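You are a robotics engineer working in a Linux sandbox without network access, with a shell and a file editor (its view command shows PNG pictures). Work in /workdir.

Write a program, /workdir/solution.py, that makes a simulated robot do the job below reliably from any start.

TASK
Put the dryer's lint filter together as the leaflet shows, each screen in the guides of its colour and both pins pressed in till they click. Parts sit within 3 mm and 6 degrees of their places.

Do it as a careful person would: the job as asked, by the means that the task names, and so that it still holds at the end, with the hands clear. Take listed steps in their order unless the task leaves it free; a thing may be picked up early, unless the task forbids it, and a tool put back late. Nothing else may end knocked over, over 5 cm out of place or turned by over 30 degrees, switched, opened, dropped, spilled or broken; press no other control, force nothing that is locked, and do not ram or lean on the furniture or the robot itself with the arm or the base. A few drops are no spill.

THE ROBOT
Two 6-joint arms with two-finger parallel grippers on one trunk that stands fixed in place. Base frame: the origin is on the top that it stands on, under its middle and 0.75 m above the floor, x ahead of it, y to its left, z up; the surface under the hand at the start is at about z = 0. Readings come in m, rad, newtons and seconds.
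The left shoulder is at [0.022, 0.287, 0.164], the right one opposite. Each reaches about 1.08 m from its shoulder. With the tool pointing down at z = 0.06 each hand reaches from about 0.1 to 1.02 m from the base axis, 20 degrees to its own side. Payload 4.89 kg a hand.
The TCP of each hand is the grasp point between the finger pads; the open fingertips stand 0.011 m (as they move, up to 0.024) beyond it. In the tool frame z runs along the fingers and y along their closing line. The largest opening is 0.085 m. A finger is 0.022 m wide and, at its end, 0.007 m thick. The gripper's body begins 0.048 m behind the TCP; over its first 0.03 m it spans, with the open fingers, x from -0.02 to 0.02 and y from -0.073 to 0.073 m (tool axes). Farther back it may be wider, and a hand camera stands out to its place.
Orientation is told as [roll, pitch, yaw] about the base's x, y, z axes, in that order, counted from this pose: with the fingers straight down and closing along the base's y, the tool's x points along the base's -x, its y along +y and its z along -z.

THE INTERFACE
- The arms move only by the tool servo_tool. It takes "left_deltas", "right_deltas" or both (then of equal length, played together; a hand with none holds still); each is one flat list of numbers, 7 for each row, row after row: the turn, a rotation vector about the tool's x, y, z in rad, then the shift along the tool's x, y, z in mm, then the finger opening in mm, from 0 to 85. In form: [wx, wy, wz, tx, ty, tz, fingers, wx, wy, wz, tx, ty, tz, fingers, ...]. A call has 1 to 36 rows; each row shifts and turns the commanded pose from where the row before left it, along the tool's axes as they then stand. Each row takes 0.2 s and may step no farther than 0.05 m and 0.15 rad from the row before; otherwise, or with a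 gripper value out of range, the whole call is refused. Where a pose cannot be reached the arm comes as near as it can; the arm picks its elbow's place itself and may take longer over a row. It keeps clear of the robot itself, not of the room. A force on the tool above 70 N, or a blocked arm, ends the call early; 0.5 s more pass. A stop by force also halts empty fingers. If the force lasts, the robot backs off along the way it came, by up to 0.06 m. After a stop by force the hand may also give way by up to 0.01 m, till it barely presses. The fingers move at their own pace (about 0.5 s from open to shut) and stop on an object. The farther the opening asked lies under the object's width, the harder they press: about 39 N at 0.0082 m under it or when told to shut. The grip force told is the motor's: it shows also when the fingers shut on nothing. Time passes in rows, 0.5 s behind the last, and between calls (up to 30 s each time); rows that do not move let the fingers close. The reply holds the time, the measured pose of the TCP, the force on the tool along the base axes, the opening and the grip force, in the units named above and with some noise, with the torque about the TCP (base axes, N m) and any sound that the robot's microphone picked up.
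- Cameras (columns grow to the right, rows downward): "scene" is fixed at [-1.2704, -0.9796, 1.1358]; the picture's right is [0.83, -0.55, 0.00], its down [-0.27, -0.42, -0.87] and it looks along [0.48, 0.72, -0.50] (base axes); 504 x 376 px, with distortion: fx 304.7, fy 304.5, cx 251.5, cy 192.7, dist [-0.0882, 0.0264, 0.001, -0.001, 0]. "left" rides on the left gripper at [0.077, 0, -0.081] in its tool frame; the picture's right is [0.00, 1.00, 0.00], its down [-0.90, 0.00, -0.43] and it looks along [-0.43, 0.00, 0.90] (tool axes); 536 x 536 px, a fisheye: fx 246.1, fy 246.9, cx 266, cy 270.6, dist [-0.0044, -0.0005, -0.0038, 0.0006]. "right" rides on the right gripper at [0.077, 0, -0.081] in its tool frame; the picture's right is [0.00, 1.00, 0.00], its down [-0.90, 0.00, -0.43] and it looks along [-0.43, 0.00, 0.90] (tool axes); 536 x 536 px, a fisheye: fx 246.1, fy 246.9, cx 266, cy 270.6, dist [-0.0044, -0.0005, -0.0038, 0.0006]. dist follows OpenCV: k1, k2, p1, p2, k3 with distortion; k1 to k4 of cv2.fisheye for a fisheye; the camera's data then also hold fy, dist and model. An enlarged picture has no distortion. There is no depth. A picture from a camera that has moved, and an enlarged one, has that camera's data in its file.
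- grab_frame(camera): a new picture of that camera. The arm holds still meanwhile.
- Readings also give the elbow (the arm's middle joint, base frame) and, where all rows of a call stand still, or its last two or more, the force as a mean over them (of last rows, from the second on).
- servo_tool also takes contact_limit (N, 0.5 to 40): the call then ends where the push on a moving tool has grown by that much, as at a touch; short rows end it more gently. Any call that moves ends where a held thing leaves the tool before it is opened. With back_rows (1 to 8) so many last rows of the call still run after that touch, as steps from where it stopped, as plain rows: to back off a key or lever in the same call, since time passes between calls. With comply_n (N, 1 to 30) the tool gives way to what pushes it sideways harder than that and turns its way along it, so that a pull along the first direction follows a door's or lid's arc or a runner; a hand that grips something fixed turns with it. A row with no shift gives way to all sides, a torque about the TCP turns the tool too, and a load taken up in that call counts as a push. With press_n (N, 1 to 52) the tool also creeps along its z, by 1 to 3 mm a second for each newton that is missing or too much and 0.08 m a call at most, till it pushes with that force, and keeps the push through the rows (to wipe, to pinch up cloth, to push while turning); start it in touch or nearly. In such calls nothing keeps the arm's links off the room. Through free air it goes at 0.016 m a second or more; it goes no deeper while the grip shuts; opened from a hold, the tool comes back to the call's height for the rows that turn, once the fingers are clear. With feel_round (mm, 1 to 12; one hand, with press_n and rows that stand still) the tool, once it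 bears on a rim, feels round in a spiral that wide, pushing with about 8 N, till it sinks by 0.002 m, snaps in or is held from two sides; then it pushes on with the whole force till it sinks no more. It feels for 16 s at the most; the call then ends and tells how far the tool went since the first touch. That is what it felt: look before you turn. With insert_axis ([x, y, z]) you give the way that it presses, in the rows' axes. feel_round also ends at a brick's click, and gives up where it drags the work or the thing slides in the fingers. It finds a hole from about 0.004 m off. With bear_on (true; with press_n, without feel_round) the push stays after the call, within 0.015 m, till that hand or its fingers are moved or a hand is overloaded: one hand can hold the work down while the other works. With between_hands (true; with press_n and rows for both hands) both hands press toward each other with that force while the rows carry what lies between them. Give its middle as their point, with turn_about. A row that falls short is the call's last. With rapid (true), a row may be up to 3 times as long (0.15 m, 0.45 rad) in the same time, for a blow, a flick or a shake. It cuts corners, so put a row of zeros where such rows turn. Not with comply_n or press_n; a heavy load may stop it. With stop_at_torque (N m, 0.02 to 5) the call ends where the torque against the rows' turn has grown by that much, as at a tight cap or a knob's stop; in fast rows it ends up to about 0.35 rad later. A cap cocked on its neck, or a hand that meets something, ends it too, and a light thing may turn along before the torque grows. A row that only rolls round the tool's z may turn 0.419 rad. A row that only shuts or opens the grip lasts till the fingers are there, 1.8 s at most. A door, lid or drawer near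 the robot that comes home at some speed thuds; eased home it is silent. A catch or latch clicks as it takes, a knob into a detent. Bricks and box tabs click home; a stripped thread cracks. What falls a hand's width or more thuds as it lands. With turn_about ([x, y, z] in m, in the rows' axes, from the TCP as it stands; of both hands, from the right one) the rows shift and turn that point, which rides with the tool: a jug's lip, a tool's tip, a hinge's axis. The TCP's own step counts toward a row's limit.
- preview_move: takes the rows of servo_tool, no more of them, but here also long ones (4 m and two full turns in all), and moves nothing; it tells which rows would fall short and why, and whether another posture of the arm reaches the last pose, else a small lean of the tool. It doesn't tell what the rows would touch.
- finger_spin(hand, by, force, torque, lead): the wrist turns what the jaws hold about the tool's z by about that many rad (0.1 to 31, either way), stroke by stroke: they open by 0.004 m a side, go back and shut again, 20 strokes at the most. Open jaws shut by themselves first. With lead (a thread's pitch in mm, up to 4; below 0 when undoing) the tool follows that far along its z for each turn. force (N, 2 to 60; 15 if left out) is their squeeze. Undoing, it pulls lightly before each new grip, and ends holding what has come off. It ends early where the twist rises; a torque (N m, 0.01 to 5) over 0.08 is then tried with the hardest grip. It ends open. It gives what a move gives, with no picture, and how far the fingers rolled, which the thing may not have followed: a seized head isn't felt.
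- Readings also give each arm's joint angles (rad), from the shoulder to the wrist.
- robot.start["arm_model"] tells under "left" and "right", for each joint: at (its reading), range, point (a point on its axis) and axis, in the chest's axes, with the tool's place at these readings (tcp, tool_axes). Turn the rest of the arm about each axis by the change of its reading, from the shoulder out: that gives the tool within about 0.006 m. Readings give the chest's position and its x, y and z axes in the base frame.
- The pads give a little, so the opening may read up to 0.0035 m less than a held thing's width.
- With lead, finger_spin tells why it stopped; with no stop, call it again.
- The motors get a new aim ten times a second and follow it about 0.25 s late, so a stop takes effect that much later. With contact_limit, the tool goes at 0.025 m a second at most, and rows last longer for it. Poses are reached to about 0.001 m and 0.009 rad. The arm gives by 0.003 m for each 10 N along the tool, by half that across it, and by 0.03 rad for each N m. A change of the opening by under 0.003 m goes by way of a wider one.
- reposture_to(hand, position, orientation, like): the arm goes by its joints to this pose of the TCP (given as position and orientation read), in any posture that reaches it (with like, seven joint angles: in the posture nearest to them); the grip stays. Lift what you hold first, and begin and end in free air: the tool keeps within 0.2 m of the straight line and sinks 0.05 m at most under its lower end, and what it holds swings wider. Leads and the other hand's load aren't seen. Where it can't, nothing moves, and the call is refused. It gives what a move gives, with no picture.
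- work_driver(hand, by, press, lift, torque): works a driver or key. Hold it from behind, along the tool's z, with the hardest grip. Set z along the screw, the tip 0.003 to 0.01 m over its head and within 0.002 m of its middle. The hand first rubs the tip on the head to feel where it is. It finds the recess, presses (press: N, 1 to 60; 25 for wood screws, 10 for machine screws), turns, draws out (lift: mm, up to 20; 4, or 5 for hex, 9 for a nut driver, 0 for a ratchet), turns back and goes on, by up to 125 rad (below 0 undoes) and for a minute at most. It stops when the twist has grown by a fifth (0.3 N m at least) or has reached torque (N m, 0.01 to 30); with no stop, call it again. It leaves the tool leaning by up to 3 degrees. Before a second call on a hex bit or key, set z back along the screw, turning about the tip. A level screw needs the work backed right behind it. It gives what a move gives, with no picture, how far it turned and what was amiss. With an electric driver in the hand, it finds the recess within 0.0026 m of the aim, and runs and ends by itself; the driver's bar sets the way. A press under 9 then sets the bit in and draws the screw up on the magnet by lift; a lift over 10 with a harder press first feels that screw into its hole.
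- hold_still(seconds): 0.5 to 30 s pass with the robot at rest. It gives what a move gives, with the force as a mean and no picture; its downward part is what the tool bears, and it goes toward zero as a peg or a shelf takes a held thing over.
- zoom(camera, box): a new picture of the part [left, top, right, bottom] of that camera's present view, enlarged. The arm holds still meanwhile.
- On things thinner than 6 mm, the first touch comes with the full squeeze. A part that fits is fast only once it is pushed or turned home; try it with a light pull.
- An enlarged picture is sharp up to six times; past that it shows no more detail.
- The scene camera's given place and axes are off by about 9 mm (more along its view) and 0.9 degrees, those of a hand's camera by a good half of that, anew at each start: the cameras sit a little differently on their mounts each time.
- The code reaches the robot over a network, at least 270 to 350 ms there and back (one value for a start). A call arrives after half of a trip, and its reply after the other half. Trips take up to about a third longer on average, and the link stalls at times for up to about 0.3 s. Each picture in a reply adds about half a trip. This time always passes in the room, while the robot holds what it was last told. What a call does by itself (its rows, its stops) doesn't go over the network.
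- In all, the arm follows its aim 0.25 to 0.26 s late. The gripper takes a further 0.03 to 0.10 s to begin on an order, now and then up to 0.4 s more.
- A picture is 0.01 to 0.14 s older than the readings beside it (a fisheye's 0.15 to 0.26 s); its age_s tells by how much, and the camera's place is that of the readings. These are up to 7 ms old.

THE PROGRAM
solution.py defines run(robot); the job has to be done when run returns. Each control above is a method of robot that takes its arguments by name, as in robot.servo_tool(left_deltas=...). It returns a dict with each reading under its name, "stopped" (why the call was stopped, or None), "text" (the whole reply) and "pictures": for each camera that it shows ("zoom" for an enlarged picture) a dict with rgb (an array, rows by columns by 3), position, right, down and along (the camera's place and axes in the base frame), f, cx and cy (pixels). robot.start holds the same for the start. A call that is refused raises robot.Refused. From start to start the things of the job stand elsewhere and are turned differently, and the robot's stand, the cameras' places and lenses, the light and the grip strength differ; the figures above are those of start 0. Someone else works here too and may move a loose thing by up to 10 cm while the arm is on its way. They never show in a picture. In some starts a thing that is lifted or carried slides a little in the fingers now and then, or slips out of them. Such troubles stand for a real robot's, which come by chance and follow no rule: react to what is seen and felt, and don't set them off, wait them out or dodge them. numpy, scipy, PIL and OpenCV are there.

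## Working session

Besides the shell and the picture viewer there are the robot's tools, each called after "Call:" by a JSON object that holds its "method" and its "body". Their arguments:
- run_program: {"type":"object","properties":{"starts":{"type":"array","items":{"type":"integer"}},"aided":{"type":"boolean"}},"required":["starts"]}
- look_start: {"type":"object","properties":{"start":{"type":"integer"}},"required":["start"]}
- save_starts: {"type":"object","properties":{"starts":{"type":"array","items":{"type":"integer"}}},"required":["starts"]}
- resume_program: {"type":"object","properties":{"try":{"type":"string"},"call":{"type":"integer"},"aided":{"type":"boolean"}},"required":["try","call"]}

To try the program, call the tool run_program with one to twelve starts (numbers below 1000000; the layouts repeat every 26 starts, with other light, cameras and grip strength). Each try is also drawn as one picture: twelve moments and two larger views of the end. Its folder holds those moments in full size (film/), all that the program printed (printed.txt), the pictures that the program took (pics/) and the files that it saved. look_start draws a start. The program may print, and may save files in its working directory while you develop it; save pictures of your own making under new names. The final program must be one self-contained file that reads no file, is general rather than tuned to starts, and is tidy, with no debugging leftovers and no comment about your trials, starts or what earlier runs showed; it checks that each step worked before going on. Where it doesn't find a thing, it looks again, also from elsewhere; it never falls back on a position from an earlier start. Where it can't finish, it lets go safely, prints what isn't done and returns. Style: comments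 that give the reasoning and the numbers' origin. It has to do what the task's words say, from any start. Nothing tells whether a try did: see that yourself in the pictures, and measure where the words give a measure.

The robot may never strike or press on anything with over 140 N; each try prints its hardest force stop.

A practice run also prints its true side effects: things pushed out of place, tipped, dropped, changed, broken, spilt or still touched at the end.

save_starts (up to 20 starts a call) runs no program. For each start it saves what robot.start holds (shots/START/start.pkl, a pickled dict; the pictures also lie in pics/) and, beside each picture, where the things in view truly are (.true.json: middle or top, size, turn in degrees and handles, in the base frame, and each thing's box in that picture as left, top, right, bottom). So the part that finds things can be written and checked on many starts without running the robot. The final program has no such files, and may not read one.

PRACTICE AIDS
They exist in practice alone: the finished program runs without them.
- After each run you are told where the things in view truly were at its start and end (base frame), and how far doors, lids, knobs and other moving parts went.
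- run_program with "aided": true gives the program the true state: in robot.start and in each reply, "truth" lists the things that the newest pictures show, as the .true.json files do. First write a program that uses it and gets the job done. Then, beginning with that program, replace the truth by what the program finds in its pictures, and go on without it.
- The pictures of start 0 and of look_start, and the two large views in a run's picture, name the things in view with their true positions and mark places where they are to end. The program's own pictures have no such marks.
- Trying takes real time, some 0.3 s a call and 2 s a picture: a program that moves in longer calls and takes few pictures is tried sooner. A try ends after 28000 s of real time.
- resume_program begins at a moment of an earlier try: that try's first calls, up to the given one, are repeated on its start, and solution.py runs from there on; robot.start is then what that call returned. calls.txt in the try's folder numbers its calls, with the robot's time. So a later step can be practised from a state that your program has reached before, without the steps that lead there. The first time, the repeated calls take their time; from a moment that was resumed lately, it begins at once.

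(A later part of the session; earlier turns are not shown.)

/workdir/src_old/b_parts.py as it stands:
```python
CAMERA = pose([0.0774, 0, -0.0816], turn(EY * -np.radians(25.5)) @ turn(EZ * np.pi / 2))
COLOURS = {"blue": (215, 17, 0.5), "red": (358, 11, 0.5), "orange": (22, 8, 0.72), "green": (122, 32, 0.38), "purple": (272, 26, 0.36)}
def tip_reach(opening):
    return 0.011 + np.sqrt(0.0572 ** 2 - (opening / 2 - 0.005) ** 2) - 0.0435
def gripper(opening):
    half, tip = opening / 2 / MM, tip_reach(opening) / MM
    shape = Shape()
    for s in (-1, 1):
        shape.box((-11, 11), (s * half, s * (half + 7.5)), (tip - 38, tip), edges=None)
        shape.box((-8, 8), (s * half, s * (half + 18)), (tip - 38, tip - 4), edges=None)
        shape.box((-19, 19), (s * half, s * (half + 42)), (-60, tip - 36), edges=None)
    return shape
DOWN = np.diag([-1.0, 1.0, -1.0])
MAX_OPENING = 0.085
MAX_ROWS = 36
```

View /workdir/runs/012_start22/film.png

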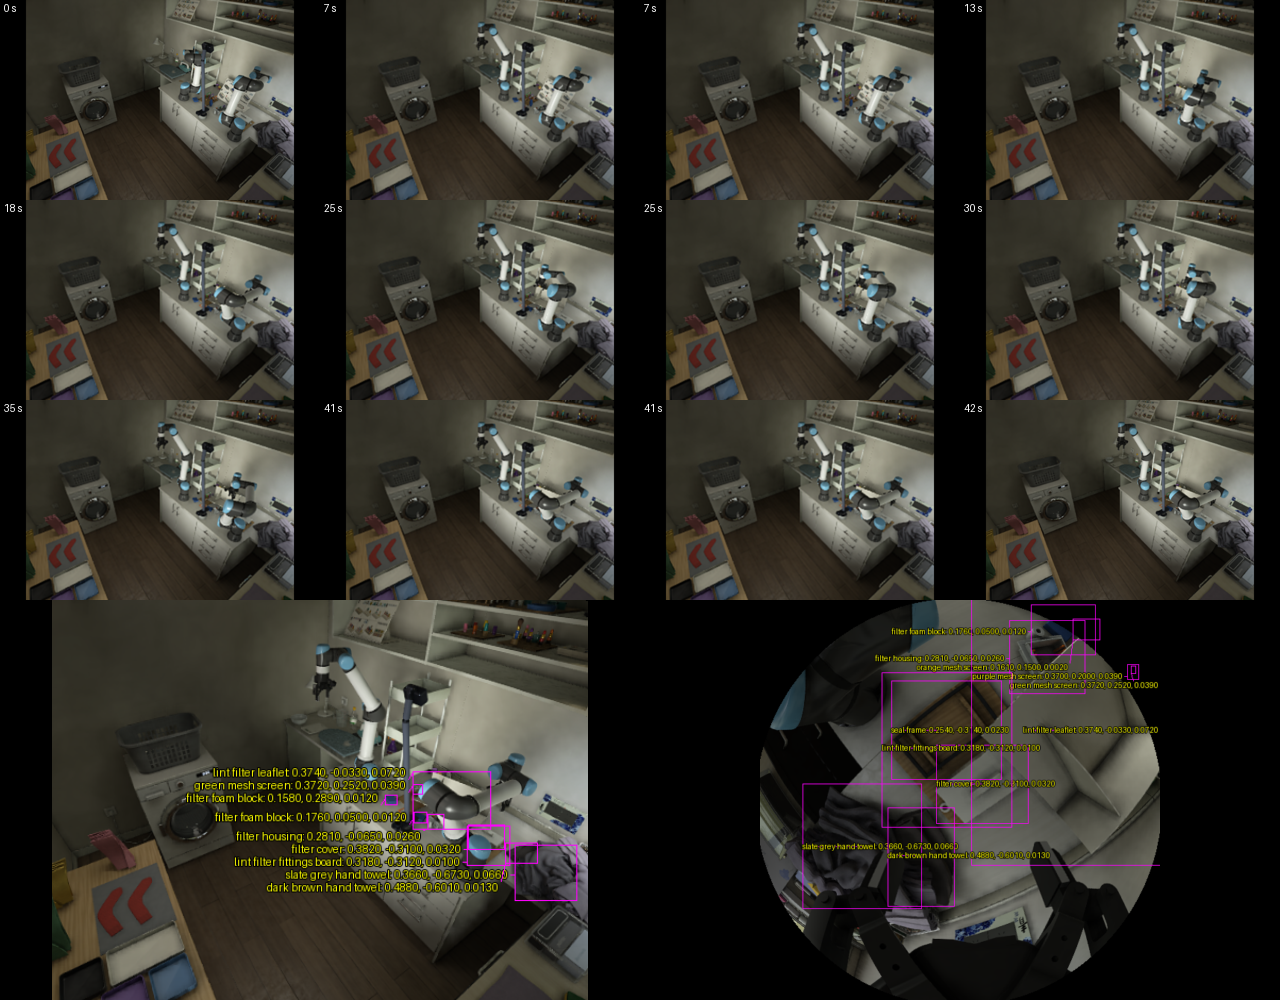

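```bash
cd /workdir && ls && wc -l src/*.py && cat build.sh && cat src/a_geom.py src/b_parts.py
```

```text
build.sh
ed.py
lay.py
lay.txt
lg.sh
lib.py
m006.pkl
m18.npy
mall.pkl
mall2.pkl
mont.py
pics
runs
shots
show.py
solution.py
src
src_old
start0
t1.py
t10.py
t11.py
t12.py
t13.py
t14.py
t15.py
t16.py
t17.py
t18.py
t19.py
t2.py
t3.py
t4.py
t5.py
t6.py
t7.py
t8.py
t9.py
v
  185 src/a_geom.py
  172 src/b_parts.py
  351 src/c_view.py
  176 src/d_arm.py
  258 src/e_scene.py
  353 src/f_job.py
   67 src/z_debug.py
 1562 total
#!/bin/bash
cd /workdir
if [ "$1" = final ]; then cat src/{a_geom,b_parts,c_view,d_arm,e_scene,f_job}.py | grep -v '# DBG$' > solution.py
else cat src/{a_geom,b_parts,c_view,d_arm,e_scene,f_job,z_debug}.py > solution.py; fi
python3 -c "exec(open('/workdir/solution.py').read())" && wc -l solution.py
import functools
import itertools
import re

import cv2
import numpy as np
from numpy.linalg import inv
from scipy import ndimage
from scipy.spatial import ConvexHull
from scipy.spatial.transform import Rotation

MM = 1e-3
EX, EY, EZ = np.eye(3)


# ---------------------------------------------------------------- poses (4 x 4, metres)

def pose(position=(0, 0, 0), rotation=np.eye(3)):
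    out = np.eye(4)
    out[:3, :3], out[:3, 3] = rotation, position
    return out


def turn(vector):
    return Rotation.from_rotvec(np.array(vector, float)).as_matrix()


def turn_of(rotation):
    return Rotation.from_matrix(np.array(rotation[:3, :3])).as_rotvec()


def carry(frame, points):
    return points @ frame[:3, :3].T + frame[:3, 3]


def unit(vectors):
    return vectors / (np.linalg.norm(vectors, axis=-1, keepdims=True) + 1e-12)


def shifted(frame, step):
    return pose(frame[:3, 3] + step, frame[:3, :3])


def at_height(frame, z):
    return shifted(frame, EZ * (z - frame[2, 3]))


def nudged(frame, step):
    """The frame shifted by step[:3] and turned about its own origin by step[3:] (outer axes)."""
    return pose(frame[:3, 3] + step[:3], turn(step[3:]) @ frame[:3, :3])


def gap(frame, goal):
    """The step that nudges frame onto goal."""
    return np.r_[goal[:3, 3] - frame[:3, 3], turn_of(goal[:3, :3] @ frame[:3, :3].T)]


def apart(frame, other):
    return np.linalg.norm(frame[:3, 3] - other[:3, 3])


def wrap(angle):
    return (angle + np.pi) % (2 * np.pi) - np.pi


# ---------------------------------------------------------------- shapes

class Shape:
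    """A rigid thing as convex solids (they hide what is behind them) and points on its edges.

    The builders take millimetres. An edge point carries the normals of the two faces that meet
    there and the edge's rounding, so the outline can be worked out for any point of view.
    """

    def __init__(self, colour=None):
        self.colour = colour
        self.solids = []
        self.corners = np.zeros((0, 3))
        self.edges = np.zeros((0, 10))

    def edge(self, point, first, second, rounding=0.0):
        self.edges = np.vstack([self.edges, np.r_[np.asarray(point) * MM, first, second, rounding * MM]])

    def _line(self, start, end, first, second, rounding):
        # A point every 4 mm; the last millimetres are left out because corners are rounded.
        length = np.linalg.norm(end - start)
        count = max(1, int(length / 4))
        for share in (np.arange(count) + 0.5) / count:
            along = rounding + share * (length - 2 * rounding)
            self.edge(start + (end - start) * along / length, first, second, rounding)

    def _box_edges(self, low, high, rounding, top_only, hole_axis=None):
        for run in range(3):
            a, b = (run + 1) % 3, (run + 2) % 3
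            for sign_a, sign_b in itertools.product((-1, 1), repeat=2):
                side = sign_a * np.eye(3)[a] + sign_b * np.eye(3)[b]
                if run == hole_axis or (top_only and side[2] <= 0):
                    continue
                start = np.where(side > 0, high, low)
                end = np.where(np.arange(3) == run, high, start)
                normals = [side * np.eye(3)[k] * (1 if hole_axis in (None, k) else -1) for k in (a, b)]
                self._line(start, end, *normals, rounding)

    def box(self, xs, ys, zs, rounding=0.0, edges="all"):
        low, high = np.sort(np.array([xs, ys, zs], float), axis=1).T
        self.solids.append((np.vstack([np.eye(3), -np.eye(3)]), np.r_[high, -low] * MM))
        self.corners = np.vstack([self.corners, np.array(list(itertools.product(xs, ys, zs))) * MM])
        if edges:
            self._box_edges(low, high, rounding, edges == "top")
        return self

    def ring(self, xs, ys, zs, bars, rounding=0.0, edges="all"):
        """A box with a window through it; bars is the width left on each axis, 0 on the window's."""
        spans, bars = np.array([xs, ys, zs], float), np.array(bars, float)
        for axis in np.flatnonzero(bars):
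            for end, sign in ((0, 1), (1, -1)):
                bar = spans.copy()
                bar[axis] = spans[axis, end], spans[axis, end] + sign * bars[axis]
                self.box(*bar, edges=None)
        low, high = spans.T
        self._box_edges(low, high, rounding, edges == "top")
        self._box_edges(low + bars, high - bars, rounding, edges == "top", int(np.argmin(bars)))
        return self

    def circle(self, x, z, radius, face, rounding=0.0, hole=False):
        for angle in np.linspace(0, 2 * np.pi, max(12, int(3 * radius)), endpoint=False):
            out = turn(EZ * angle) @ EX
            self.edge(np.array([x, 0, z]) + radius * out, face * EZ, -out if hole else out, rounding)
        return self

    def post(self, x, zs, radius, sides=False):
        """An upright cylinder, taken as a prism of 24 faces."""
        angles = np.linspace(0, 2 * np.pi, 24, endpoint=False)
        outs = np.c_[np.cos(angles), np.sin(angles), np.zeros(24)]
        self.solids.append((np.vstack([outs, EZ, -EZ]), np.r_[radius + outs[:, 0] * x, zs[1], -zs[0]] * MM))
        for z in zs:
            self.corners = np.vstack([self.corners, (outs[::2] * radius + [x, 0, z]) * MM])
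        if sides:
            for first, second in zip(outs, np.roll(outs, 1, axis=0)):
                for z in np.arange(zs[0] + 3, zs[1] - 2, 2.0):
                    self.edge(unit(first + second) * radius + [x, 0, z], first, second)
        return self

    def add(self, other, z):
        """Take in another shape with its origin at height z."""
        rise = EZ * z * MM
        self.solids += [(normals, offsets + normals @ rise) for normals, offsets in other.solids]
        self.corners = np.vstack([self.corners, other.corners + rise])
        self.edges = np.vstack([self.edges, other.edges + np.r_[rise, np.zeros(7)]])
        return self

    def extent(self):
        return np.abs(self.corners).max(0)

    def outline(self, eye):
        """Edge points that face the eye: place, direction across the edge, and whether on the silhouette."""
        point, first, second, rounding = np.split(self.edges, [3, 6, 9], axis=1)
        sight = unit(eye - point)
        facing = np.c_[np.sum(first * sight, 1), np.sum(second * sight, 1)] > 0
        rim = facing[:, 0] != facing[:, 1]
        crease = facing.all(1) & (np.sum(first * second, 1) < 0.5)
        across = unit(np.cross(np.cross(first, second), sight))
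        across *= np.sign(np.sum(across * (first + second), 1) + 1e-9)[:, None]
        point = point + rounding * (np.where(rim[:, None], across, unit(first + second)) - first - second)
        keep = rim if self.colour else rim | crease
        return point[keep], across[keep], rim[keep]

    def hides(self, points, eye, margin=0.0):
        """Which points lie behind (or in) the solids grown by margin, seen from the eye."""
        hidden = np.zeros(len(points), bool)
        for normals, offsets in self.solids:
            room = offsets + margin - points @ normals.T
            rate = (eye - points) @ normals.T
            share = room / np.where(np.abs(rate) < 1e-9, 1e-9, rate)
            enter = np.where(rate <= -1e-9, share, 0).max(1)
            leave = np.where(rate > -1e-9, share, 1).min(1)
            hidden |= np.maximum(enter, 0) < np.minimum(leave, 1)
        return hidden

    def distance(self, points):
        """How far each point is outside the nearest solid (a lower bound; below 0 inside)."""
        return np.min([(points @ normals.T - offsets).max(1) for normals, offsets in self.solids], axis=0)


# ---------------------------------------------------------------- the hand and the parts
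# Sizes are in mm. Those of the hand come from the robot's description, those of the parts and of
# the fingers' backs were measured on enlarged pictures.

DOWN = np.diag([-1.0, 1.0, -1.0])
CAMERA = pose([0.0774, 0, -0.0816], turn(EY * -np.radians(25.5)) @ turn(EZ * np.pi / 2))
MAX_OPENING = 0.085
MAX_ROWS = 36
BOARD = 8 * MM
# The force that counts as a touch (N): five times the noise of the readings.
TOUCH = 3.5

# Hue, its spread (degrees) and least saturation. Orange is told from wood by its saturation.
COLOURS = {"blue": (215, 17, 0.5), "red": (358, 11, 0.5), "orange": (22, 8, 0.72),
           "green": (122, 32, 0.38), "purple": (272, 26, 0.36)}


def tip_reach(opening):
    """How far the fingertips stand beyond the TCP: they swing on 57 mm links, from 11 to 24 mm."""
    return np.sqrt(0.0572 ** 2 - (opening / 2 - 0.005) ** 2) - 0.0325


@functools.cache
def gripper(opening):
    half, tip = opening / 2 / MM, tip_reach(opening) / MM
    shape = Shape().box((-20, 20), (-73, 73), (-78, -48))
    for side in (-1, 1):
        for width, thick, first, last in ((11, 7.5, 0, 38), (7, 12, 7, 18), (7, 16, 18, 38), (19, 32, 38, 72)):
            shape.box((-width, width), (side * half, side * (half + thick)), (tip - last, tip - first))
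    return shape


def pad_edges():
    """What the camera sees of the wide open pads: far edge, tip, and the light stripe on the near side."""
    shape = Shape()
    for side in (-1, 1):
        flip, out = np.array([1, side, 1]), side * EY
        for start, end, first, second in (((-10.7, 42.7, -20), (-10.7, 42.7, 5), -EX, -out),
                                          ((-6, 42.7, 11.2), (6, 42.7, 11.2), EZ, -out),
                                          ((10.7, 44.5, -24), (10.7, 44.5, 6), EX, -out),
                                          ((10.7, 49.7, -24), (10.7, 49.7, 2), EX, out),
                                          ((10.7, 45, -26), (10.7, 49.3, -26), EX, -EZ)):
            for point in np.linspace(start, end, 10):
                shape.edge(point * flip, first, second)
    return shape


def housing_shape():
    """Origin under its middle, x from the orange guides to the purple ones."""
    shape = Shape().ring((-84, 84), (-44, 44), (0, 52), (4, 4, 0), 0.5, "top")
    shape.ring((-94, 94), (-54, 54), (34, 40), (10, 10, 0), 0.5)
    for end in (-1, 1):
        shape.post(106 * end, (0, 46), 12, sides=True)
        shape.circle(106 * end, 46, 12, 1).circle(106 * end, 46, 4.6, 1, hole=True)
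        for side in (-1, 1):
            for guide in (-60, 0, 60):
                shape.box((guide + 2.7 * side, guide + 6.6 * side), (34 * end, 41 * end), (7, 52), 0.7, "top")
            for bay in (-30, 30):
                shape.box((bay + 13 * side, bay + 16 * side), (16 * end, 30 * end), (7, 29), 0.7, "top")
    return shape


def cover_shape():
    shape = Shape().box((-89, 89), (-49, 49), (0, 29), 0.5).box((-35, 35), (-7, 7), (29, 47), 2.5, "top")
    for end in (-1, 1):
        shape.post(106 * end, (0, 6), 12).circle(106 * end, 6, 12, 1).circle(106 * end, 6, 5.4, 1, hole=True)
    return shape


def screen_shape(colour):
    shape = Shape(colour).ring((-2, 2), (-39, 39), (-31, 31), (0, 6, 10), 0.7)
    # In the fingers it is seen edge-on, where only its corners tell how it sits: they get more points.
    for x, y, z in itertools.product((-0.9, -0.4, 0.4, 0.9), (-1, 1), (-1, 1)):
        shape.edge((x, 39 * y, 31 * z), y * EY, z * EZ, 0.7)
    return shape


# Points on the hand behind the fingers (its body and the camera), and round a joint of the wrist.
BULK = (Shape().box((-34, 34), (-34, 34), (-190, -85)).box((30, 100), (-23, 23), (-112, -70)).edges[::3, :3])
JOINT = 0.058 * unit(np.array([step for step in itertools.product((-1, 0, 1), repeat=3) if any(step)], float))
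PADS, HOUSING, COVER = pad_edges(), housing_shape(), cover_shape()
FOAM = Shape("blue").box((-12, 12), (-39, 39), (-30, 30), 2.5)
SEAL = Shape("black").ring((-92.5, 92.5), (-52.5, 52.5), (-3, 3), (7, 7, 0), 0.8)
PIN = (Shape("red").post(0, (-20, 4), 4, sides=True).post(0, (4, 19), 10.5, sides=True)
       .circle(0, -20, 4, -1, 1.5).circle(0, 4, 10.5, -1, 1).circle(0, 19, 10.5, 1, 2))
CLOSED = Shape().add(HOUSING, 0).add(SEAL, 43).add(COVER, 46)


# ---------------------------------------------------------------- the leaflet

class Grasp:
    """A way to hold a part: the tool's pose in the part's frame.

    The fingers close along closing on width, with their tips at tip (mm), and point down the part
    but for lean (degrees). They still hold if they get spare mm less deep. cost ranks the ways.
    """

    def __init__(self, closing, way, width, tip, lean, spare, cost):
        self.width, self.spare, self.cost = width * MM, spare * MM, cost
        along = turn(closing * np.radians(lean)) @ -EZ
        self.tool = pose(np.array(tip) * MM - tip_reach(self.width) * along,
                         np.c_[np.cross(way * closing, along), way * closing, along])
        # 8 mm a side covers any error of the pictures; 2.5 mm a side is all the room between the blocks.
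        self.wide, self.loose = min(self.width + 16 * MM, MAX_OPENING), self.width + 5 * MM


def grasps(closing, width, tip, leans, spare, cost=0.0):
    return [Grasp(closing, way, width, tip, lean, spare, cost) for lean in leans for way in (-1, 1)]


def lying_grasps(width, low, height, spare):
    """Slanted holds on a part that lies on its -x side, so that a quarter turn of the hand stands it up.

    The lower corner of the pads, 11 mm from their middle, comes down to low (mm) under the part's axis.
    """
    return [grasp for lean in (25, 35, 45, 55, 65)
            for grasp in grasps(EY, width, (11 * np.cos(np.radians(lean)) - low, 0, height), [lean], spare, 3.0)]


class Part:
    """A part and its seat in the housing (mm).

    depth is its way from the first edge that it may meet down to the seat; it is guided well enough
    to be let go from fall above the seat. spins are the turns about its upright that change nothing,
    twins all such turns.
    """

    def __init__(self, name, shape, seat, depth, fall, holds, spins=2, reversible=True):
        self.name, self.shape, self.grasps = name, shape, holds
        self.seat, self.depth, self.fall = pose(np.array(seat) * MM), depth * MM, fall * MM
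        self.spins = [pose(rotation=turn(EZ * 2 * np.pi * k / spins)) for k in range(spins)]
        self.twins = self.spins + [spin @ pose(rotation=turn(EX * np.pi)) for spin in self.spins if reversible]
        self.frame = None
        self.placed = False

    def over(self, height):
        """Its pose on the way in, counted from the seat."""
        return pose(EZ * height)

    def error(self, frame, goal):
        """The step from frame to goal, for the twin of frame that needs the least turn."""
        return min((gap(frame @ twin, goal) for twin in self.twins), key=lambda step: np.linalg.norm(step[3:]))


class Seal(Part):
    def over(self, height):
        """The far bar goes first, 4 degrees down, and is drawn against the rim as it sinks.

        So each short bar in turn has most of the 3 mm of play, where a level frame has half of it.
        """
        bar = pose(EX * 0.089)
        return pose([3 * MM - 0.18 * height, 0, height]) @ bar @ pose(rotation=turn(EY * -0.07)) @ inv(bar)


def leaflet():
    """The parts in the leaflet's order: foam blocks, screens, seal frame, cover, pins."""
    slight, steep = (0, -15, 15), (0, -15, 15, -30, 30, -45, 45)
    foam = (grasps(EX, 24, (0, 0, 5), steep, 10) + grasps(EY, 78, (0, 0, 10), steep[:5], 6, 2.0)
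            + lying_grasps(78, 9, 9, 7))
    screen = grasps(EX, 4, (0, 0, 14), steep, 7) + lying_grasps(78, 1.4, 14, 1.5)
    # The seal is held by a short bar, because the blocks leave no room for a finger at the long ones.
    seal = grasps(EX, 7, (89, 0, -4), slight, 3) + grasps(EX, 7, (89, 0, -1), [0], 1, 2.0)
    cover = grasps(EY, 14, (0, 0, 31), [0], 5) + grasps(EY, 14, (0, 0, 34), slight[1:], 3)
    pin = grasps(EY, 21, (0, 0, 5), steep[:5], 5) + lying_grasps(21, 9, 4, 4)
    return [*(Part("foam block", FOAM, (x, 0, 37), 45, 20, foam) for x in (-30, 30)),
            *(Part(f"{colour} screen", screen_shape(colour), (x, 0, 38), 45, 24, screen)
              for colour, x in (("orange", -60), ("green", 0), ("purple", 60))),
            Seal("seal frame", SEAL, (0, 0, 43), 25, 16, seal),
            Part("cover", COVER, (0, 0, 46), 6, 2.5, cover, reversible=False),
            *(Part("pin", PIN, (x, 0, 48), 24, 14, pin, spins=24, reversible=False) for x in (-106, 106))]
```

```bash
cd /workdir && cat src/c_view.py src/d_arm.py
```

```text
# ---------------------------------------------------------------- pictures

# Added to brightness before contrasts are taken, so that the grain of dark places isn't an edge.
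DARK = 12


class View:
    """One picture with the camera's pose. mount is the correction of the camera's told pose."""

    def __init__(self, picture, mount, opening=None):
        self.picture, self.mount = picture, mount
        self.rgb = np.asarray(picture["rgb"], np.float32)
        axes = np.array([picture["right"], picture["down"], picture["along"]], float).T
        self.told = pose(picture["position"], turn(turn_of(axes)))
        self.tool = self.told @ inv(CAMERA)
        self.fingers = None if opening is None else gripper(round(opening, 3))
        self.focal = np.array([picture["f"], picture.get("fy", picture["f"])], float)
        self.centre = np.array([picture["cx"], picture["cy"]], float)
        self.fisheye = picture.get("model") == "fisheye"
        self._layers, self._nearest = {}, {}

    @property
    def camera(self):
        return self.told @ self.mount

    @property
    def eye(self):
        return self.camera[:3, 3]

    def project(self, points):
        local = carry(inv(self.camera), points)
        if not self.fisheye:
            return local[..., :2] / np.maximum(local[..., 2:], 1e-4) * self.focal + self.centre
        off_axis = np.linalg.norm(local[..., :2], axis=-1, keepdims=True) + 1e-12
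        angle = np.arctan2(off_axis, local[..., 2:])
        angle = angle * np.polyval(np.r_[self.picture["dist"][::-1], 1], np.minimum(angle, 1.5) ** 2)
        return local[..., :2] / off_axis * angle * self.focal + self.centre

    def ray(self, pixels):
        plane = (np.asarray(pixels, float) - self.centre) / self.focal
        if self.fisheye:
            bent = np.linalg.norm(plane, axis=-1, keepdims=True) + 1e-12
            plane = plane / bent * np.tan(bent / np.polyval(np.r_[self.picture["dist"][::-1], 1], bent ** 2))
        return unit(np.concatenate([plane, np.ones_like(plane[..., :1])], -1)) @ self.camera[:3, :3].T

    def on_level(self, pixel, z):
        ray = self.ray(pixel)
        return self.eye + ray * (z - self.eye[2]) / min(ray[2], -1e-3)

    def in_frame(self, pixels, border=4):
        size = np.array(self.rgb.shape[1::-1])
        inside = np.all((pixels > border) & (pixels < size - 1 - border), axis=-1)
        if self.fisheye:
            inside &= np.linalg.norm(pixels - size / 2, axis=-1) < size[0] / 2 - border
        return inside

    def shows(self, points, others=()):
        """Which points are in the frame and hidden neither by the fingers nor by (shape, pose) in others."""
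        seen = self.in_frame(self.project(points))
        if self.fingers is not None:
            others = [*others, (self.fingers, self.tool)]
        for shape, frame in others:
            back = inv(frame)
            seen &= ~shape.hides(carry(back, points), carry(back, self.eye), 0.8 * MM)
        return seen

    def layer(self, colour=None):
        """The picture with its grain smoothed, or each pixel's likeness to a colour."""
        if colour not in self._layers:
            smooth = cv2.GaussianBlur(self.rgb, (0, 0), 0.8)
            if colour == "black":
                smooth = -np.log(smooth[..., :2].mean(2) + DARK)
            elif colour:
                smooth = likeness(smooth, colour)
            self._layers[colour] = smooth
        return self._layers[colour]

    def way_to(self, colour, points):
        """For each point, the shortest step that puts it on the colour in this picture."""
        if colour not in self._nearest:
            self._nearest[colour] = ndimage.distance_transform_edt(self.layer(colour) < 0.4, return_indices=True)
        distance, source = self._nearest[colour]
        pixels = np.clip(np.rint(self.project(points)), 0, len(distance) - 1).astype(int)
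        at = pixels[..., 1], pixels[..., 0]
        ray, sight = self.ray(np.stack([source[1][at], source[0][at]], -1)), points - self.eye
        return (ray * np.sum(ray * sight, -1, keepdims=True) - sight) * (distance[at] > 0)[..., None]

    def sample(self, layer, pixels):
        flat = np.clip(pixels, -1e4, 1e4).astype(np.float32)
        return cv2.remap(layer, flat[..., 0], flat[..., 1], cv2.INTER_LINEAR, borderMode=cv2.BORDER_REPLICATE)


def likeness(rgb, colour):
    """0 to 1 for each pixel: how well its hue and saturation fit the colour."""
    # The counter is grey, so the pale pixels tell the camera's colour cast.
    some = rgb[::6, ::6].reshape(-1, 3)
    pale = some[(some.min(1) > 0.68 * some.max(1)) & (some.min(1) > 35) & (some.max(1) < 240)]
    if len(pale) > 100:
        rgb = rgb / np.median(pale / pale.mean(1, keepdims=True), axis=0)
    hue, saturation, value = cv2.split(cv2.cvtColor(rgb.astype(np.float32), cv2.COLOR_RGB2HSV))
    middle, spread, least = COLOURS[colour]
    off = np.abs((hue - middle + 180) % 360 - 180)
    return (np.clip((spread - off) / 6 + 0.5, 0, 1) * np.clip((saturation - least) / 0.25 + 0.5, 0, 1)
            * np.clip((saturation * value - 4) / 6, 0, 1))


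# ---------------------------------------------------------------- fitting shapes to pictures

# Slack for refine: a thing known to stand level at its height, and one that may lie anyhow.
LEVEL = (0.01, 0.01, 1e-6, 1e-5, 1e-5, 0.1)
LOOSE = (0.01, 0.01, 0.01, 0.15, 0.15, 0.15)
# Till the camera is calibrated, a level thing may seem to hover or lean a little.
NEARLY_LEVEL = (0.01, 0.01, 0.002, 0.01, 0.01, 0.1)


def match_edges(view, shape, frame, reach, others=()):
    """Look for each visible edge point of the shape within reach (m) across its edge.

    Gives the points, the directions searched, the offsets found (m), their weights (0: no edge
    there) and the size of a pixel at each point (m).
    """
    eye = carry(inv(frame), view.eye)
    points, across, _ = shape.outline(eye)
    # A coloured edge needs another colour behind it, so its line of sight is tested further on too.
    tested = eye + 2 * (points + across * 0.5 * MM - eye) if shape.colour else points
    # The solids are shrunk by the edges' rounding so that an edge doesn't hide itself.
    free = ~shape.hides(tested, eye, -0.3 * shape.edges[:, 9].max() - 0.25 * MM)
    points, across = carry(frame, points[free]), across[free] @ frame[:3, :3].T
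    seen = view.shows(points, others)
    points, across = points[seen], across[seen]
    if len(points) == 0:
        return points, across, np.zeros(0), np.zeros(0), np.zeros(0)
    along = np.cross(across, unit(view.eye - points))
    pixels = view.project(points)
    tangent = unit(view.project(points + along * 1e-4) - pixels)
    step = (view.project(points + across * 1e-4) - pixels) / 1e-4
    step -= tangent * np.sum(step * tangent, 1, keepdims=True)
    grain = 1 / np.linalg.norm(step, axis=1)
    span = np.clip(reach / grain, 2.0, 60.0)
    offsets = np.arange(-np.ceil(span.max()) - 3, np.ceil(span.max()) + 3.1, 0.5)
    line = pixels[:, None] + unit(step)[:, None] * offsets[:, None]

    def profile(colour):
        return sum(view.sample(view.layer(colour), line + k * tangent[:, None]) for k in (-1.5, 0, 1.5)) / 3

    shade = profile(None)
    shade /= shade.mean(1, keepdims=True) + DARK
    slope = np.sqrt(np.mean((shade[:, 3:-7] - shade[:, 7:-3]) ** 2, axis=2)) / 2
    if shape.colour:
        # Of a coloured part only those steps count across which its colour fades outward.
        tint = profile(shape.colour)
        slope *= np.clip(3 * (tint[:, :-10] - tint[:, 10:]) - 0.2, 0, 1)
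    offsets = offsets[5:-5]
    middle = slope[:, 1:-1]
    peaks = (middle >= slope[:, :-2]) & (middle > slope[:, 2:]) & (np.abs(offsets[1:-1]) <= span[:, None])
    faint = 0.012 if shape.colour is None else 0.025
    merit = peaks * middle / (middle + 4 * faint) * np.exp(-(offsets[1:-1] / span[:, None]) ** 2)
    best = merit.argmax(1) + 1
    before, top, after = (slope[np.arange(len(best)), best + k] for k in (-1, 0, 1))
    found = offsets[best] + 0.25 * np.clip((after - before) / (2 * top - before - after + 1e-9), -1, 1)
    weight = np.where(merit.max(1) > 0, np.clip(top / faint - 1, 0, 1), 0)
    return points, across, found * grain, weight, grain


def edge_equations(match, centre, reach):
    """Weighted linear equations for a step of the shape about centre, and which points already agree."""
    points, across, offset, weight, grain = match
    noise = np.hypot(0.5 * grain, 0.15 * MM)
    trust = np.sqrt(weight / (1 + (offset / np.maximum(0.5 * reach, 1.5 * noise)) ** 2)) / noise
    rows = np.c_[across, np.cross(points - centre, across)] * trust[:, None]
    return rows, offset * trust, (weight > 0.3) & (np.abs(offset) < 3 * noise)


def refine(views, shape, frame, slack, reaches=(3, 2, 1.2, 0.8, 0.8), others=(), pivot=None):
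    """Fit the shape's pose to the views. Gives it with the share of edge points that agree.

    slack is how far the pose may be expected to change: 3 shifts (m) along and 3 turns (rad) about
    the axes of pivot, or else the base's axes through the shape. reaches (mm) is the search width
    of each round.
    """
    pivot = pose(frame[:3, 3]) if pivot is None else pivot
    # Neighbouring edge points err together, so the prior counts as much as 16 of them.
    stiff = 4 / np.asarray(slack, float)
    start, change, agree = inv(pivot) @ frame, np.eye(4), np.zeros(1)
    for reach in np.array(reaches) * MM:
        parts = [edge_equations(match_edges(view, shape, frame, reach, others), (pivot @ change)[:3, 3], reach)
                 for view in views]
        rows, sides, agree = (np.concatenate(column) for column in zip(*parts))
        if len(agree) < 12:
            return frame, 0.0
        rows = np.vstack([rows @ np.kron(np.eye(2), pivot[:3, :3]), np.diag(stiff)])
        change = nudged(change, np.linalg.lstsq(rows, np.r_[sides, stiff * gap(change, np.eye(4))], rcond=None)[0])
        frame = pivot @ change @ start
    return frame, float(agree.mean())


def track(view, shape, frame, slack, others):
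    """Like refine, from several starts: the housing's many parallel edges can each pass for their neighbour."""
    fits = [refine([view], shape, frame, slack, (1.2, 0.8, 0.6, 0.6), others)]
    fits += [refine([view], shape, frame @ pose([x * MM, y * MM, 0]), slack, (4, 2.5, 1.5, 1, 0.6, 0.6), others)
             for x, y in ((0, 0), (3, 3), (-3, 3), (3, -3), (-3, -3))]
    return max(fits, key=lambda fit: fit[1])


def edge_field(rgb, faint):
    """Each pixel's edge as a complex number: up to 1 in size, at twice the angle of its slope.

    With the angle doubled, light-dark and dark-light agree, and clutter sums to nothing.
    """
    shade = np.log(rgb + DARK)
    slope = cv2.Sobel(shade, cv2.CV_32F, 1, 0) + 1j * cv2.Sobel(shade, cv2.CV_32F, 0, 1)
    return np.mean(slope ** 2, 2) / (np.mean(np.abs(slope) ** 2, 2) + faint ** 2)


def distinct(frames, distance, count):
    """The first count frames that lie at least distance from those before them."""
    kept = []
    for frame in frames:
        if len(kept) < count and all(apart(frame, other) > distance for other in kept):
            kept.append(frame)
    return kept


def sweep(view, shape, z, top, centre, radius, cell=2 * MM, count=4):
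    """Likeliest level poses (origin at height z) of a shape, by the edges on its level top (own frame)."""
    size = np.linalg.norm(shape.corners[:, :2], axis=1).max()
    half, kernel = int((radius + size) / cell) + 2, int(size / cell) + 2
    steps = np.arange(-half, half + 1) * cell
    grid = np.stack([*np.meshgrid(centre[0] + steps, centre[1] + steps), np.full((len(steps),) * 2, z + top)], -1)
    pixels = view.project(grid)
    blur = 0.4 * cell * view.focal[0] / max(view.eye[2] - z - top, 0.05)
    field = edge_field(view.sample(cv2.GaussianBlur(view.layer(), (0, 0), blur), pixels), 0.25)
    field *= view.in_frame(pixels)
    field = np.dstack([field.real, field.imag]).astype(np.float32)
    point, first, second, _ = np.split(shape.edges, [3, 6, 9], axis=1)
    level = (np.abs(point[:, 2] - top) < 1.5 * MM) & ((first + second)[:, 2] > 0.5)
    places, normals = point[level] @ [1, 1j, 0] / cell, (first + second)[level] @ [1, 1j, 0]
    found = []
    for yaw in np.radians(np.arange(0, 180, 2.0)):
        spin = np.exp(1j * yaw)
        at, heading = places * spin + kernel * (1 + 1j), (normals * spin) ** 2
        pattern = np.zeros((2 * kernel + 1, 2 * kernel + 1, 2), np.float32)
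        np.add.at(pattern, (np.rint(at.imag).astype(int), np.rint(at.real).astype(int)),
                  np.c_[heading.real, heading.imag])
        score = cv2.matchTemplate(field, pattern, cv2.TM_CCORR) / len(places)
        for _ in range(2):
            _, best, _, (column, row) = cv2.minMaxLoc(score)
            found.append((best, pose(grid[row + kernel, column + kernel] - EZ * top, turn(EZ * yaw))))
            cv2.circle(score, (column, row), int(0.03 / cell), -1, -1)
    return distinct([frame for _, frame in sorted(found, key=lambda item: -item[0])], 0.02, count)


def coloured_places(views, colour, centre, radius):
    """Clouds of points low over the counter that have the colour in two views or more, the surest first."""
    steps = np.arange(-radius, radius, 0.005)
    grid = np.stack(np.meshgrid(centre[0] + steps, centre[1] + steps, np.arange(0.003, 0.09, 0.008)), -1)
    votes = np.zeros(grid.shape[:3], int)
    for view in views:
        pixels = view.project(grid.reshape(len(steps), -1, 3))
        votes += ((view.sample(view.layer(colour), pixels) > 0.3) & view.in_frame(pixels)).reshape(votes.shape)
    labels, count = ndimage.label(ndimage.binary_dilation(votes >= 2, np.ones((2, 2, 3))))
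    clouds = [(labels == label) & (votes >= 2) for label in range(1, count + 1)]
    clouds.sort(key=lambda cloud: -np.sum(4.0 ** votes[cloud]))
    return [grid[cloud] for cloud in clouds[:4] if cloud.sum() > 15]


def settle(views, shape, cloud, tries=192):
    """Rough poses at which a shape lies on its colour in all views.

    Many tries start in the cloud, on any face and at any heading. In each round the points of a try
    that fall beside the colour pull it toward the nearest pixel that has it. Half of the tries must
    rest flat on the counter or a board. The best try of each kind is given.
    """
    random = np.random.default_rng(0)
    point, first, second, rounding = np.split(shape.edges[random.permutation(len(shape.edges))[:48]], [3, 6, 9], 1)
    marks = point - 0.4 * rounding * (first + second)
    places = cloud[random.integers(len(cloud), size=tries)]
    turns = (turn(EZ * random.uniform(0, 2 * np.pi, (tries, 1)))
             @ Rotation.create_group("O").as_matrix()[np.arange(tries) % 24])
    resting = np.arange(tries) < tries // 2
    kinds = np.abs(turns[:, 2]).argmax(1) + 3 * resting
    for reach in np.geomspace(0.03, 0.002, 16):
        arms = marks @ turns.transpose(0, 2, 1)
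        lowest = arms[..., 2].min(1)
        places[:, 2] = np.clip(places[:, 2] + lowest, 0, np.where(resting, BOARD, 1)) - lowest
        damping = np.tile(np.r_[1, 1, 1, [np.mean(marks ** 2)] * 3] * 0.5, (tries, 1))
        damping[resting | (reach > 0.015), 3:5] = 1e3
        matrix, sides, misfit = damping[:, None] * np.eye(6), np.zeros((tries, 6, 1)), np.zeros(tries)
        for view in views:
            pull = view.way_to(shape.colour, places[:, None] + arms)
            size = np.linalg.norm(pull, axis=-1, keepdims=True)
            rows = np.concatenate([unit(pull), np.cross(arms, unit(pull))], -1)
            trust = 1 / (1 + (size / reach) ** 2)
            matrix += rows.transpose(0, 2, 1) @ (rows * trust)
            sides += rows.transpose(0, 2, 1) @ (size * trust)
            misfit -= trust.mean((1, 2))
        step = np.linalg.solve(matrix, sides)[..., 0]
        places, turns = places + step[:, :3], turn(step[:, 3:]) @ turns
    return [pose(places[k], turns[k]) for k in (np.argmin(misfit + 100 * (kinds != kind)) for kind in range(6))]


def best_fit(views, shape, guesses, others=()):
    """The guess that fits the views best once refined, and its merit: the share of edges that agree."""
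    found = [(None, 0.0)]
    for guess in guesses:
        frame, agree = refine(views, shape, guess, LOOSE, (8, 6, 4, 3, 2, 1.2, 0.8, 0.8), others)
        # Of poses that fit alike, one that rests on a face is the likelier.
        found.append((frame, agree - 0.15 * np.arccos(min(1, np.abs(frame[2, :3]).max()))))
    return max(found, key=lambda fit: fit[1])


# ---------------------------------------------------------------- the hand camera's mount

def rough_mount(view):
    """The camera's shift on its mount, by trying all within 16 mm (thrice the told error) on the pads."""
    points, across, _ = PADS.outline(CAMERA[:3, 3])
    points, across = carry(view.tool, points), across @ view.tool[:3, :3].T
    tangent = unit(view.project(points + np.cross(across, view.eye - points) * MM) - view.project(points))
    field = edge_field(cv2.GaussianBlur(view.layer(), (0, 0), 2), 0.4)
    steps = np.arange(-16, 16.1, 0.8) * MM
    shifts = np.array(list(itertools.product(steps, steps, steps[::2])))
    pixels = np.rint(view.project(points - (shifts @ view.told[:3, :3].T)[:, None])).astype(int)
    found = field[tuple(np.clip(pixels, 0, len(field) - 1).T[::-1])].T * view.in_frame(pixels)
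    return pose(shifts[np.argmax((found * (tangent @ [-1j, -1]) ** 2).real.sum(1))])


def fit_mount(mount, pad_views, housing_views):
    """Correct mount, which the views share, in place. housing_views pairs each view with a rough pose.

    The pads fix the camera's place on the hand, and the housing, standing level on the counter, its
    slant. The housing's place is left free in each view, since it may be moved between them.
    """
    frames = [view.tool for view in pad_views] + [frame for _, frame in housing_views]
    views = pad_views + [view for view, _ in housing_views]
    stiff = 4 / np.array([0.006] * 3 + [0.01] * 3)
    for reach in (3, 3, 2, 2, 1.5, 1.5, 1.2, 1, 1, 0.8, 0.8, 0.8):
        system = [np.c_[np.diag(stiff), stiff * gap(mount, np.eye(4))]]
        for k, view in enumerate(views):
            shape, width = (PADS, 0.5 * reach * MM) if view in pad_views else (HOUSING, reach * MM)
            if shape is HOUSING:
                frames[k] = refine([view], shape, frames[k], LEVEL, [reach])[0]
            rows, sides, _ = edge_equations(match_edges(view, shape, frames[k], width), view.eye, width)
            block = np.c_[-rows @ np.kron(np.eye(2), view.told[:3, :3]), sides]
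            if shape is HOUSING:
                free = rows[:, [0, 1, 5]]
                block -= free @ np.linalg.lstsq(free, block, rcond=None)[0]
            system.append(block)
        system = np.vstack(system)
        mount[:] = nudged(mount, np.linalg.lstsq(system[:, :6], system[:, 6], rcond=None)[0])


# ---------------------------------------------------------------- an arm

class Trouble(Exception):
    """A step didn't work out; the caller looks again and tries anew."""


class Arm:
    """Kinematics of one arm and its moves, given as poses of the tool in the base frame."""

    def __init__(self, robot, side):
        self.robot, self.side, self.reply = robot, side, robot.start
        self.asked = MAX_OPENING
        self.heard = ""
        self.tool = self.measured()
        model = robot.start["arm_model"][side]
        chest = pose(robot.start["chest position"], np.array(robot.start["chest axes"]).T)
        self.at, self.range = np.array(model["at"]), np.array(model["range"])
        self.points = carry(chest, np.array(model["point"]))
        self.axes = unit(np.array(model["axis"]) @ chest[:3, :3].T)
        self.home = chest @ pose(model["tcp"], turn(turn_of(np.array(model["tool_axes"]).T)))
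        self.base = self.points[0] * [1, 1, 0]
        # The arms mirror each other: the first joint turns the right one to the left, and the reverse.
        self.mirror = np.sign(self.axes[0, 2])
        steps = np.diff(self.points[[1, 3, 4]], axis=0)
        self.upper, self.fore = np.linalg.norm(np.cross(steps, self.axes[1]), axis=1)
        self.offset = (self.points[5] - self.points[0]) @ self.axes[1]
        self.wrist = (self.points[6] - self.points[4]) @ self.axes[5] * -self.mirror
        self.length = (self.home[:3, 3] - self.points[5]) @ self.home[:3, 2]

    def read(self, name):
        return np.array(self.reply[f"{self.side}_{name}"])

    def measured(self):
        return pose(self.read("position"), Rotation.from_euler("xyz", self.read("orientation")).as_matrix() @ DOWN)

    @property
    def opening(self):
        return float(self.read("opening"))

    def forward(self, joints):
        frame = np.eye(4)
        for point, axis, angle in zip(self.points, self.axes, joints - self.at):
            rotation = turn(axis * angle)
            frame = frame @ pose(point - rotation @ point, rotation)
        return frame @ self.home

    def solve(self, frame):
        """Joints for a tool pose (elbow up, wrist outward) with the places of the arm's outer joints, or None."""
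        along = frame[:3, 2]
        hand = frame[:3, 3] - self.length * along
        out = hand - self.points[0]
        radius = np.hypot(out[0], out[1])
        if radius < 1.15 * abs(self.offset):
            return None
        heading = np.arctan2(out[1], out[0]) - np.arcsin(self.offset / radius)
        ahead, across = turn(EZ * heading)[:, :2].T
        link = unit(np.cross(along, across))
        wrist = hand - self.wrist * link
        far, high = (wrist - self.points[0]) @ ahead, wrist[2] - self.points[1, 2]
        bend = (far ** 2 + high ** 2 - self.upper ** 2 - self.fore ** 2) / (2 * self.upper * self.fore)
        # Near a straight elbow or a wrist in line with it, small moves need fast joints.
        if abs(bend) > 0.975 or abs(along @ across) > 0.9:
            return None
        elbow = np.arccos(bend)
        shoulder = np.arctan2(far, high) - np.arctan2(self.fore * np.sin(elbow), self.upper + self.fore * bend)
        joints = np.array([self.mirror * wrap(heading), shoulder, 0, elbow,
                           shoulder + elbow + np.arctan2(link[2], link @ ahead),
                           np.arccos(self.mirror * along @ across),
                           -self.mirror * np.arctan2(-link @ frame[:3, 1], -link @ frame[:3, 0])])
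        margin = np.minimum(0.1, np.ptp(self.range, axis=1) / 2)
        if np.any(joints < self.range[:, 0] + margin) or np.any(joints > self.range[:, 1] - margin):
            return None
        return joints, np.array([hand, wrist, wrist - 1.1 * self.offset * across])

    def route(self, goal, lift, centre=np.zeros(3)):
        """Poses to goal: up, across and down, with the last joint in its range.

        lift raises a pose to a safe height. The hand turns about centre (tool frame), so that a load
        sweeps as little as it can.
        """
        ends = [lift(self.tool), lift(goal)]
        solved = [self.solve(frame) for frame in ends]
        if solved[1] is None:
            return None
        first = self.read("joint angles") if solved[0] is None else solved[0][0]
        last = solved[1][0]
        places = [carry(frame, centre) for frame in ends]
        hand = -self.length * EZ
        nearest = min(0.25, *(np.linalg.norm((carry(frame, hand) - self.base)[:2]) for frame in ends))
        count = int(max(apart(*ends) / 0.15, np.abs(last - first).max() / 0.5)) + 1
        between = []
        for share in np.arange(1, count) / count:
            rotation = self.forward(first + share * (last - first))[:3, :3]
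            frame = pose(places[0] + share * (places[1] - places[0]) - rotation @ centre, rotation)
            # A straight line could cut too close past the arm's own foot.
            out = (carry(frame, hand) - self.base) * [1, 1, 0]
            between.append(lift(shifted(frame, out * max(0, nearest / np.linalg.norm(out) - 1))))
        return [ends[0], *between, ends[1], goal]

    def _rows(self, poses, step, twist):
        rows, frame = [], self.tool
        for goal in poses:
            shift, spin = goal[:3, 3] - frame[:3, 3], turn_of(inv(frame) @ goal)
            count = int(np.ceil(max(np.linalg.norm(shift) / step, np.linalg.norm(spin) / twist) - 1e-6))
            for k in range(count):
                axes = frame[:3, :3] @ turn(spin * k / count)
                rows.append([*spin / count, *axes.T @ shift / count / MM, self.asked / MM])
            frame = goal
        return rows

    def _deltas(self, rows):
        return {f"{self.side}_deltas": [float(value) for row in rows for value in row]}

    def _servo(self, rows, **options):
        for first in range(0, len(rows), MAX_ROWS):
            self.reply = self.robot.servo_tool(**self._deltas(rows[first:first + MAX_ROWS]), **options)
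            self.heard += self.reply["text"]
            dbg_reply(self)  # DBG
            if self.reply["stopped"]:
                break
        # Each move starts from the reading, and so makes up for what the last one was off.
        self.tool = self.measured()
        return self.reply["stopped"]

    def reaches(self, poses):
        """Whether the arm can follow these poses from where it is, by the robot's own check."""
        if poses is None or any(self.solve(frame) is None for frame in poses[1:]):
            return False
        rows = self._rows(poses, 1.0, 1.5)
        try:
            return not rows or "fall short" not in self.robot.preview_move(**self._deltas(rows[:MAX_ROWS]))["text"]
        except self.robot.Refused:
            return False

    def move(self, poses, step=0.035, twist=0.14, rest=1, **options):
        """Follow the poses at step metres and twist radians a row. Gives why it was stopped, or None."""
        rows, still = self._rows(poses, step, twist), [0] * 6 + [self.asked / MM]
        return self._servo(rows + [still] * (rest if rows else max(rest, 1)), **options)

    def feel(self, poses, step, force=TOUCH):
        """Go from pose to pose, with a new reading at each, till something is touched. True if it is."""
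        return any(self.move([goal], step, contact_limit=force) for goal in poses)

    def shift(self, by, step=0.01, **options):
        return self.move([shifted(self.tool, by)], step, **options)

    def grip(self, opening, pace=1.0):
        """Ask for an opening, at pace metres a row."""
        count = max(1, int(np.ceil(abs(opening - self.asked) / pace)))
        ramp = np.linspace(self.asked, opening, count + 1)[1:]
        self.asked = opening
        return self._servo([[0] * 6 + [width / MM] for width in [*ramp, opening]])

    def park(self):
        """Swing round to behind the robot, by the side that the hand is on.

        The hand starts in free air, but furniture may stand close in front of it and hang above.
        So the arm first turns away as it is. Then it draws itself up, which keeps its links off
        the counter: soon on the way past the trunk, and little by little on the way round outside.
        """
        joints, swing = self.read("joint angles"), np.eye(7)[0]
        inward = abs(self.tool[1, 3]) < abs(self.base[1])
        heading = turn(EZ * self.mirror * joints[0]) @ EX
        if heading @ (self.tool[:3, 3] - self.base) > 0:
            lean, bend, early, behind = -0.05, 0.65 if joints[5] > 0 else 0.85, 0.35, 2.2 if inward else -2.7
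        else:
            # The arm reaches backward over its own shoulder, and can't leave that posture on the way.
            lean, bend, early, behind = -0.5, 0.35, 0.0, joints[0] + (1.7 if inward else -1.7)
        upright = np.array([0, lean, 0, bend, joints[4] + lean + bend - joints[1] - joints[3], *joints[5:]])
        stations = [joints, joints + swing * (early if inward else -early), upright + swing * behind]
        if inward:
            stations.insert(2, upright + swing * (joints[0] + early + 0.6))
        path = [step for pair in zip(stations, stations[1:]) for step in np.linspace(*pair, 11)[1:]]
        return self.move([self.forward(step) for step in path], step=0.045)
```

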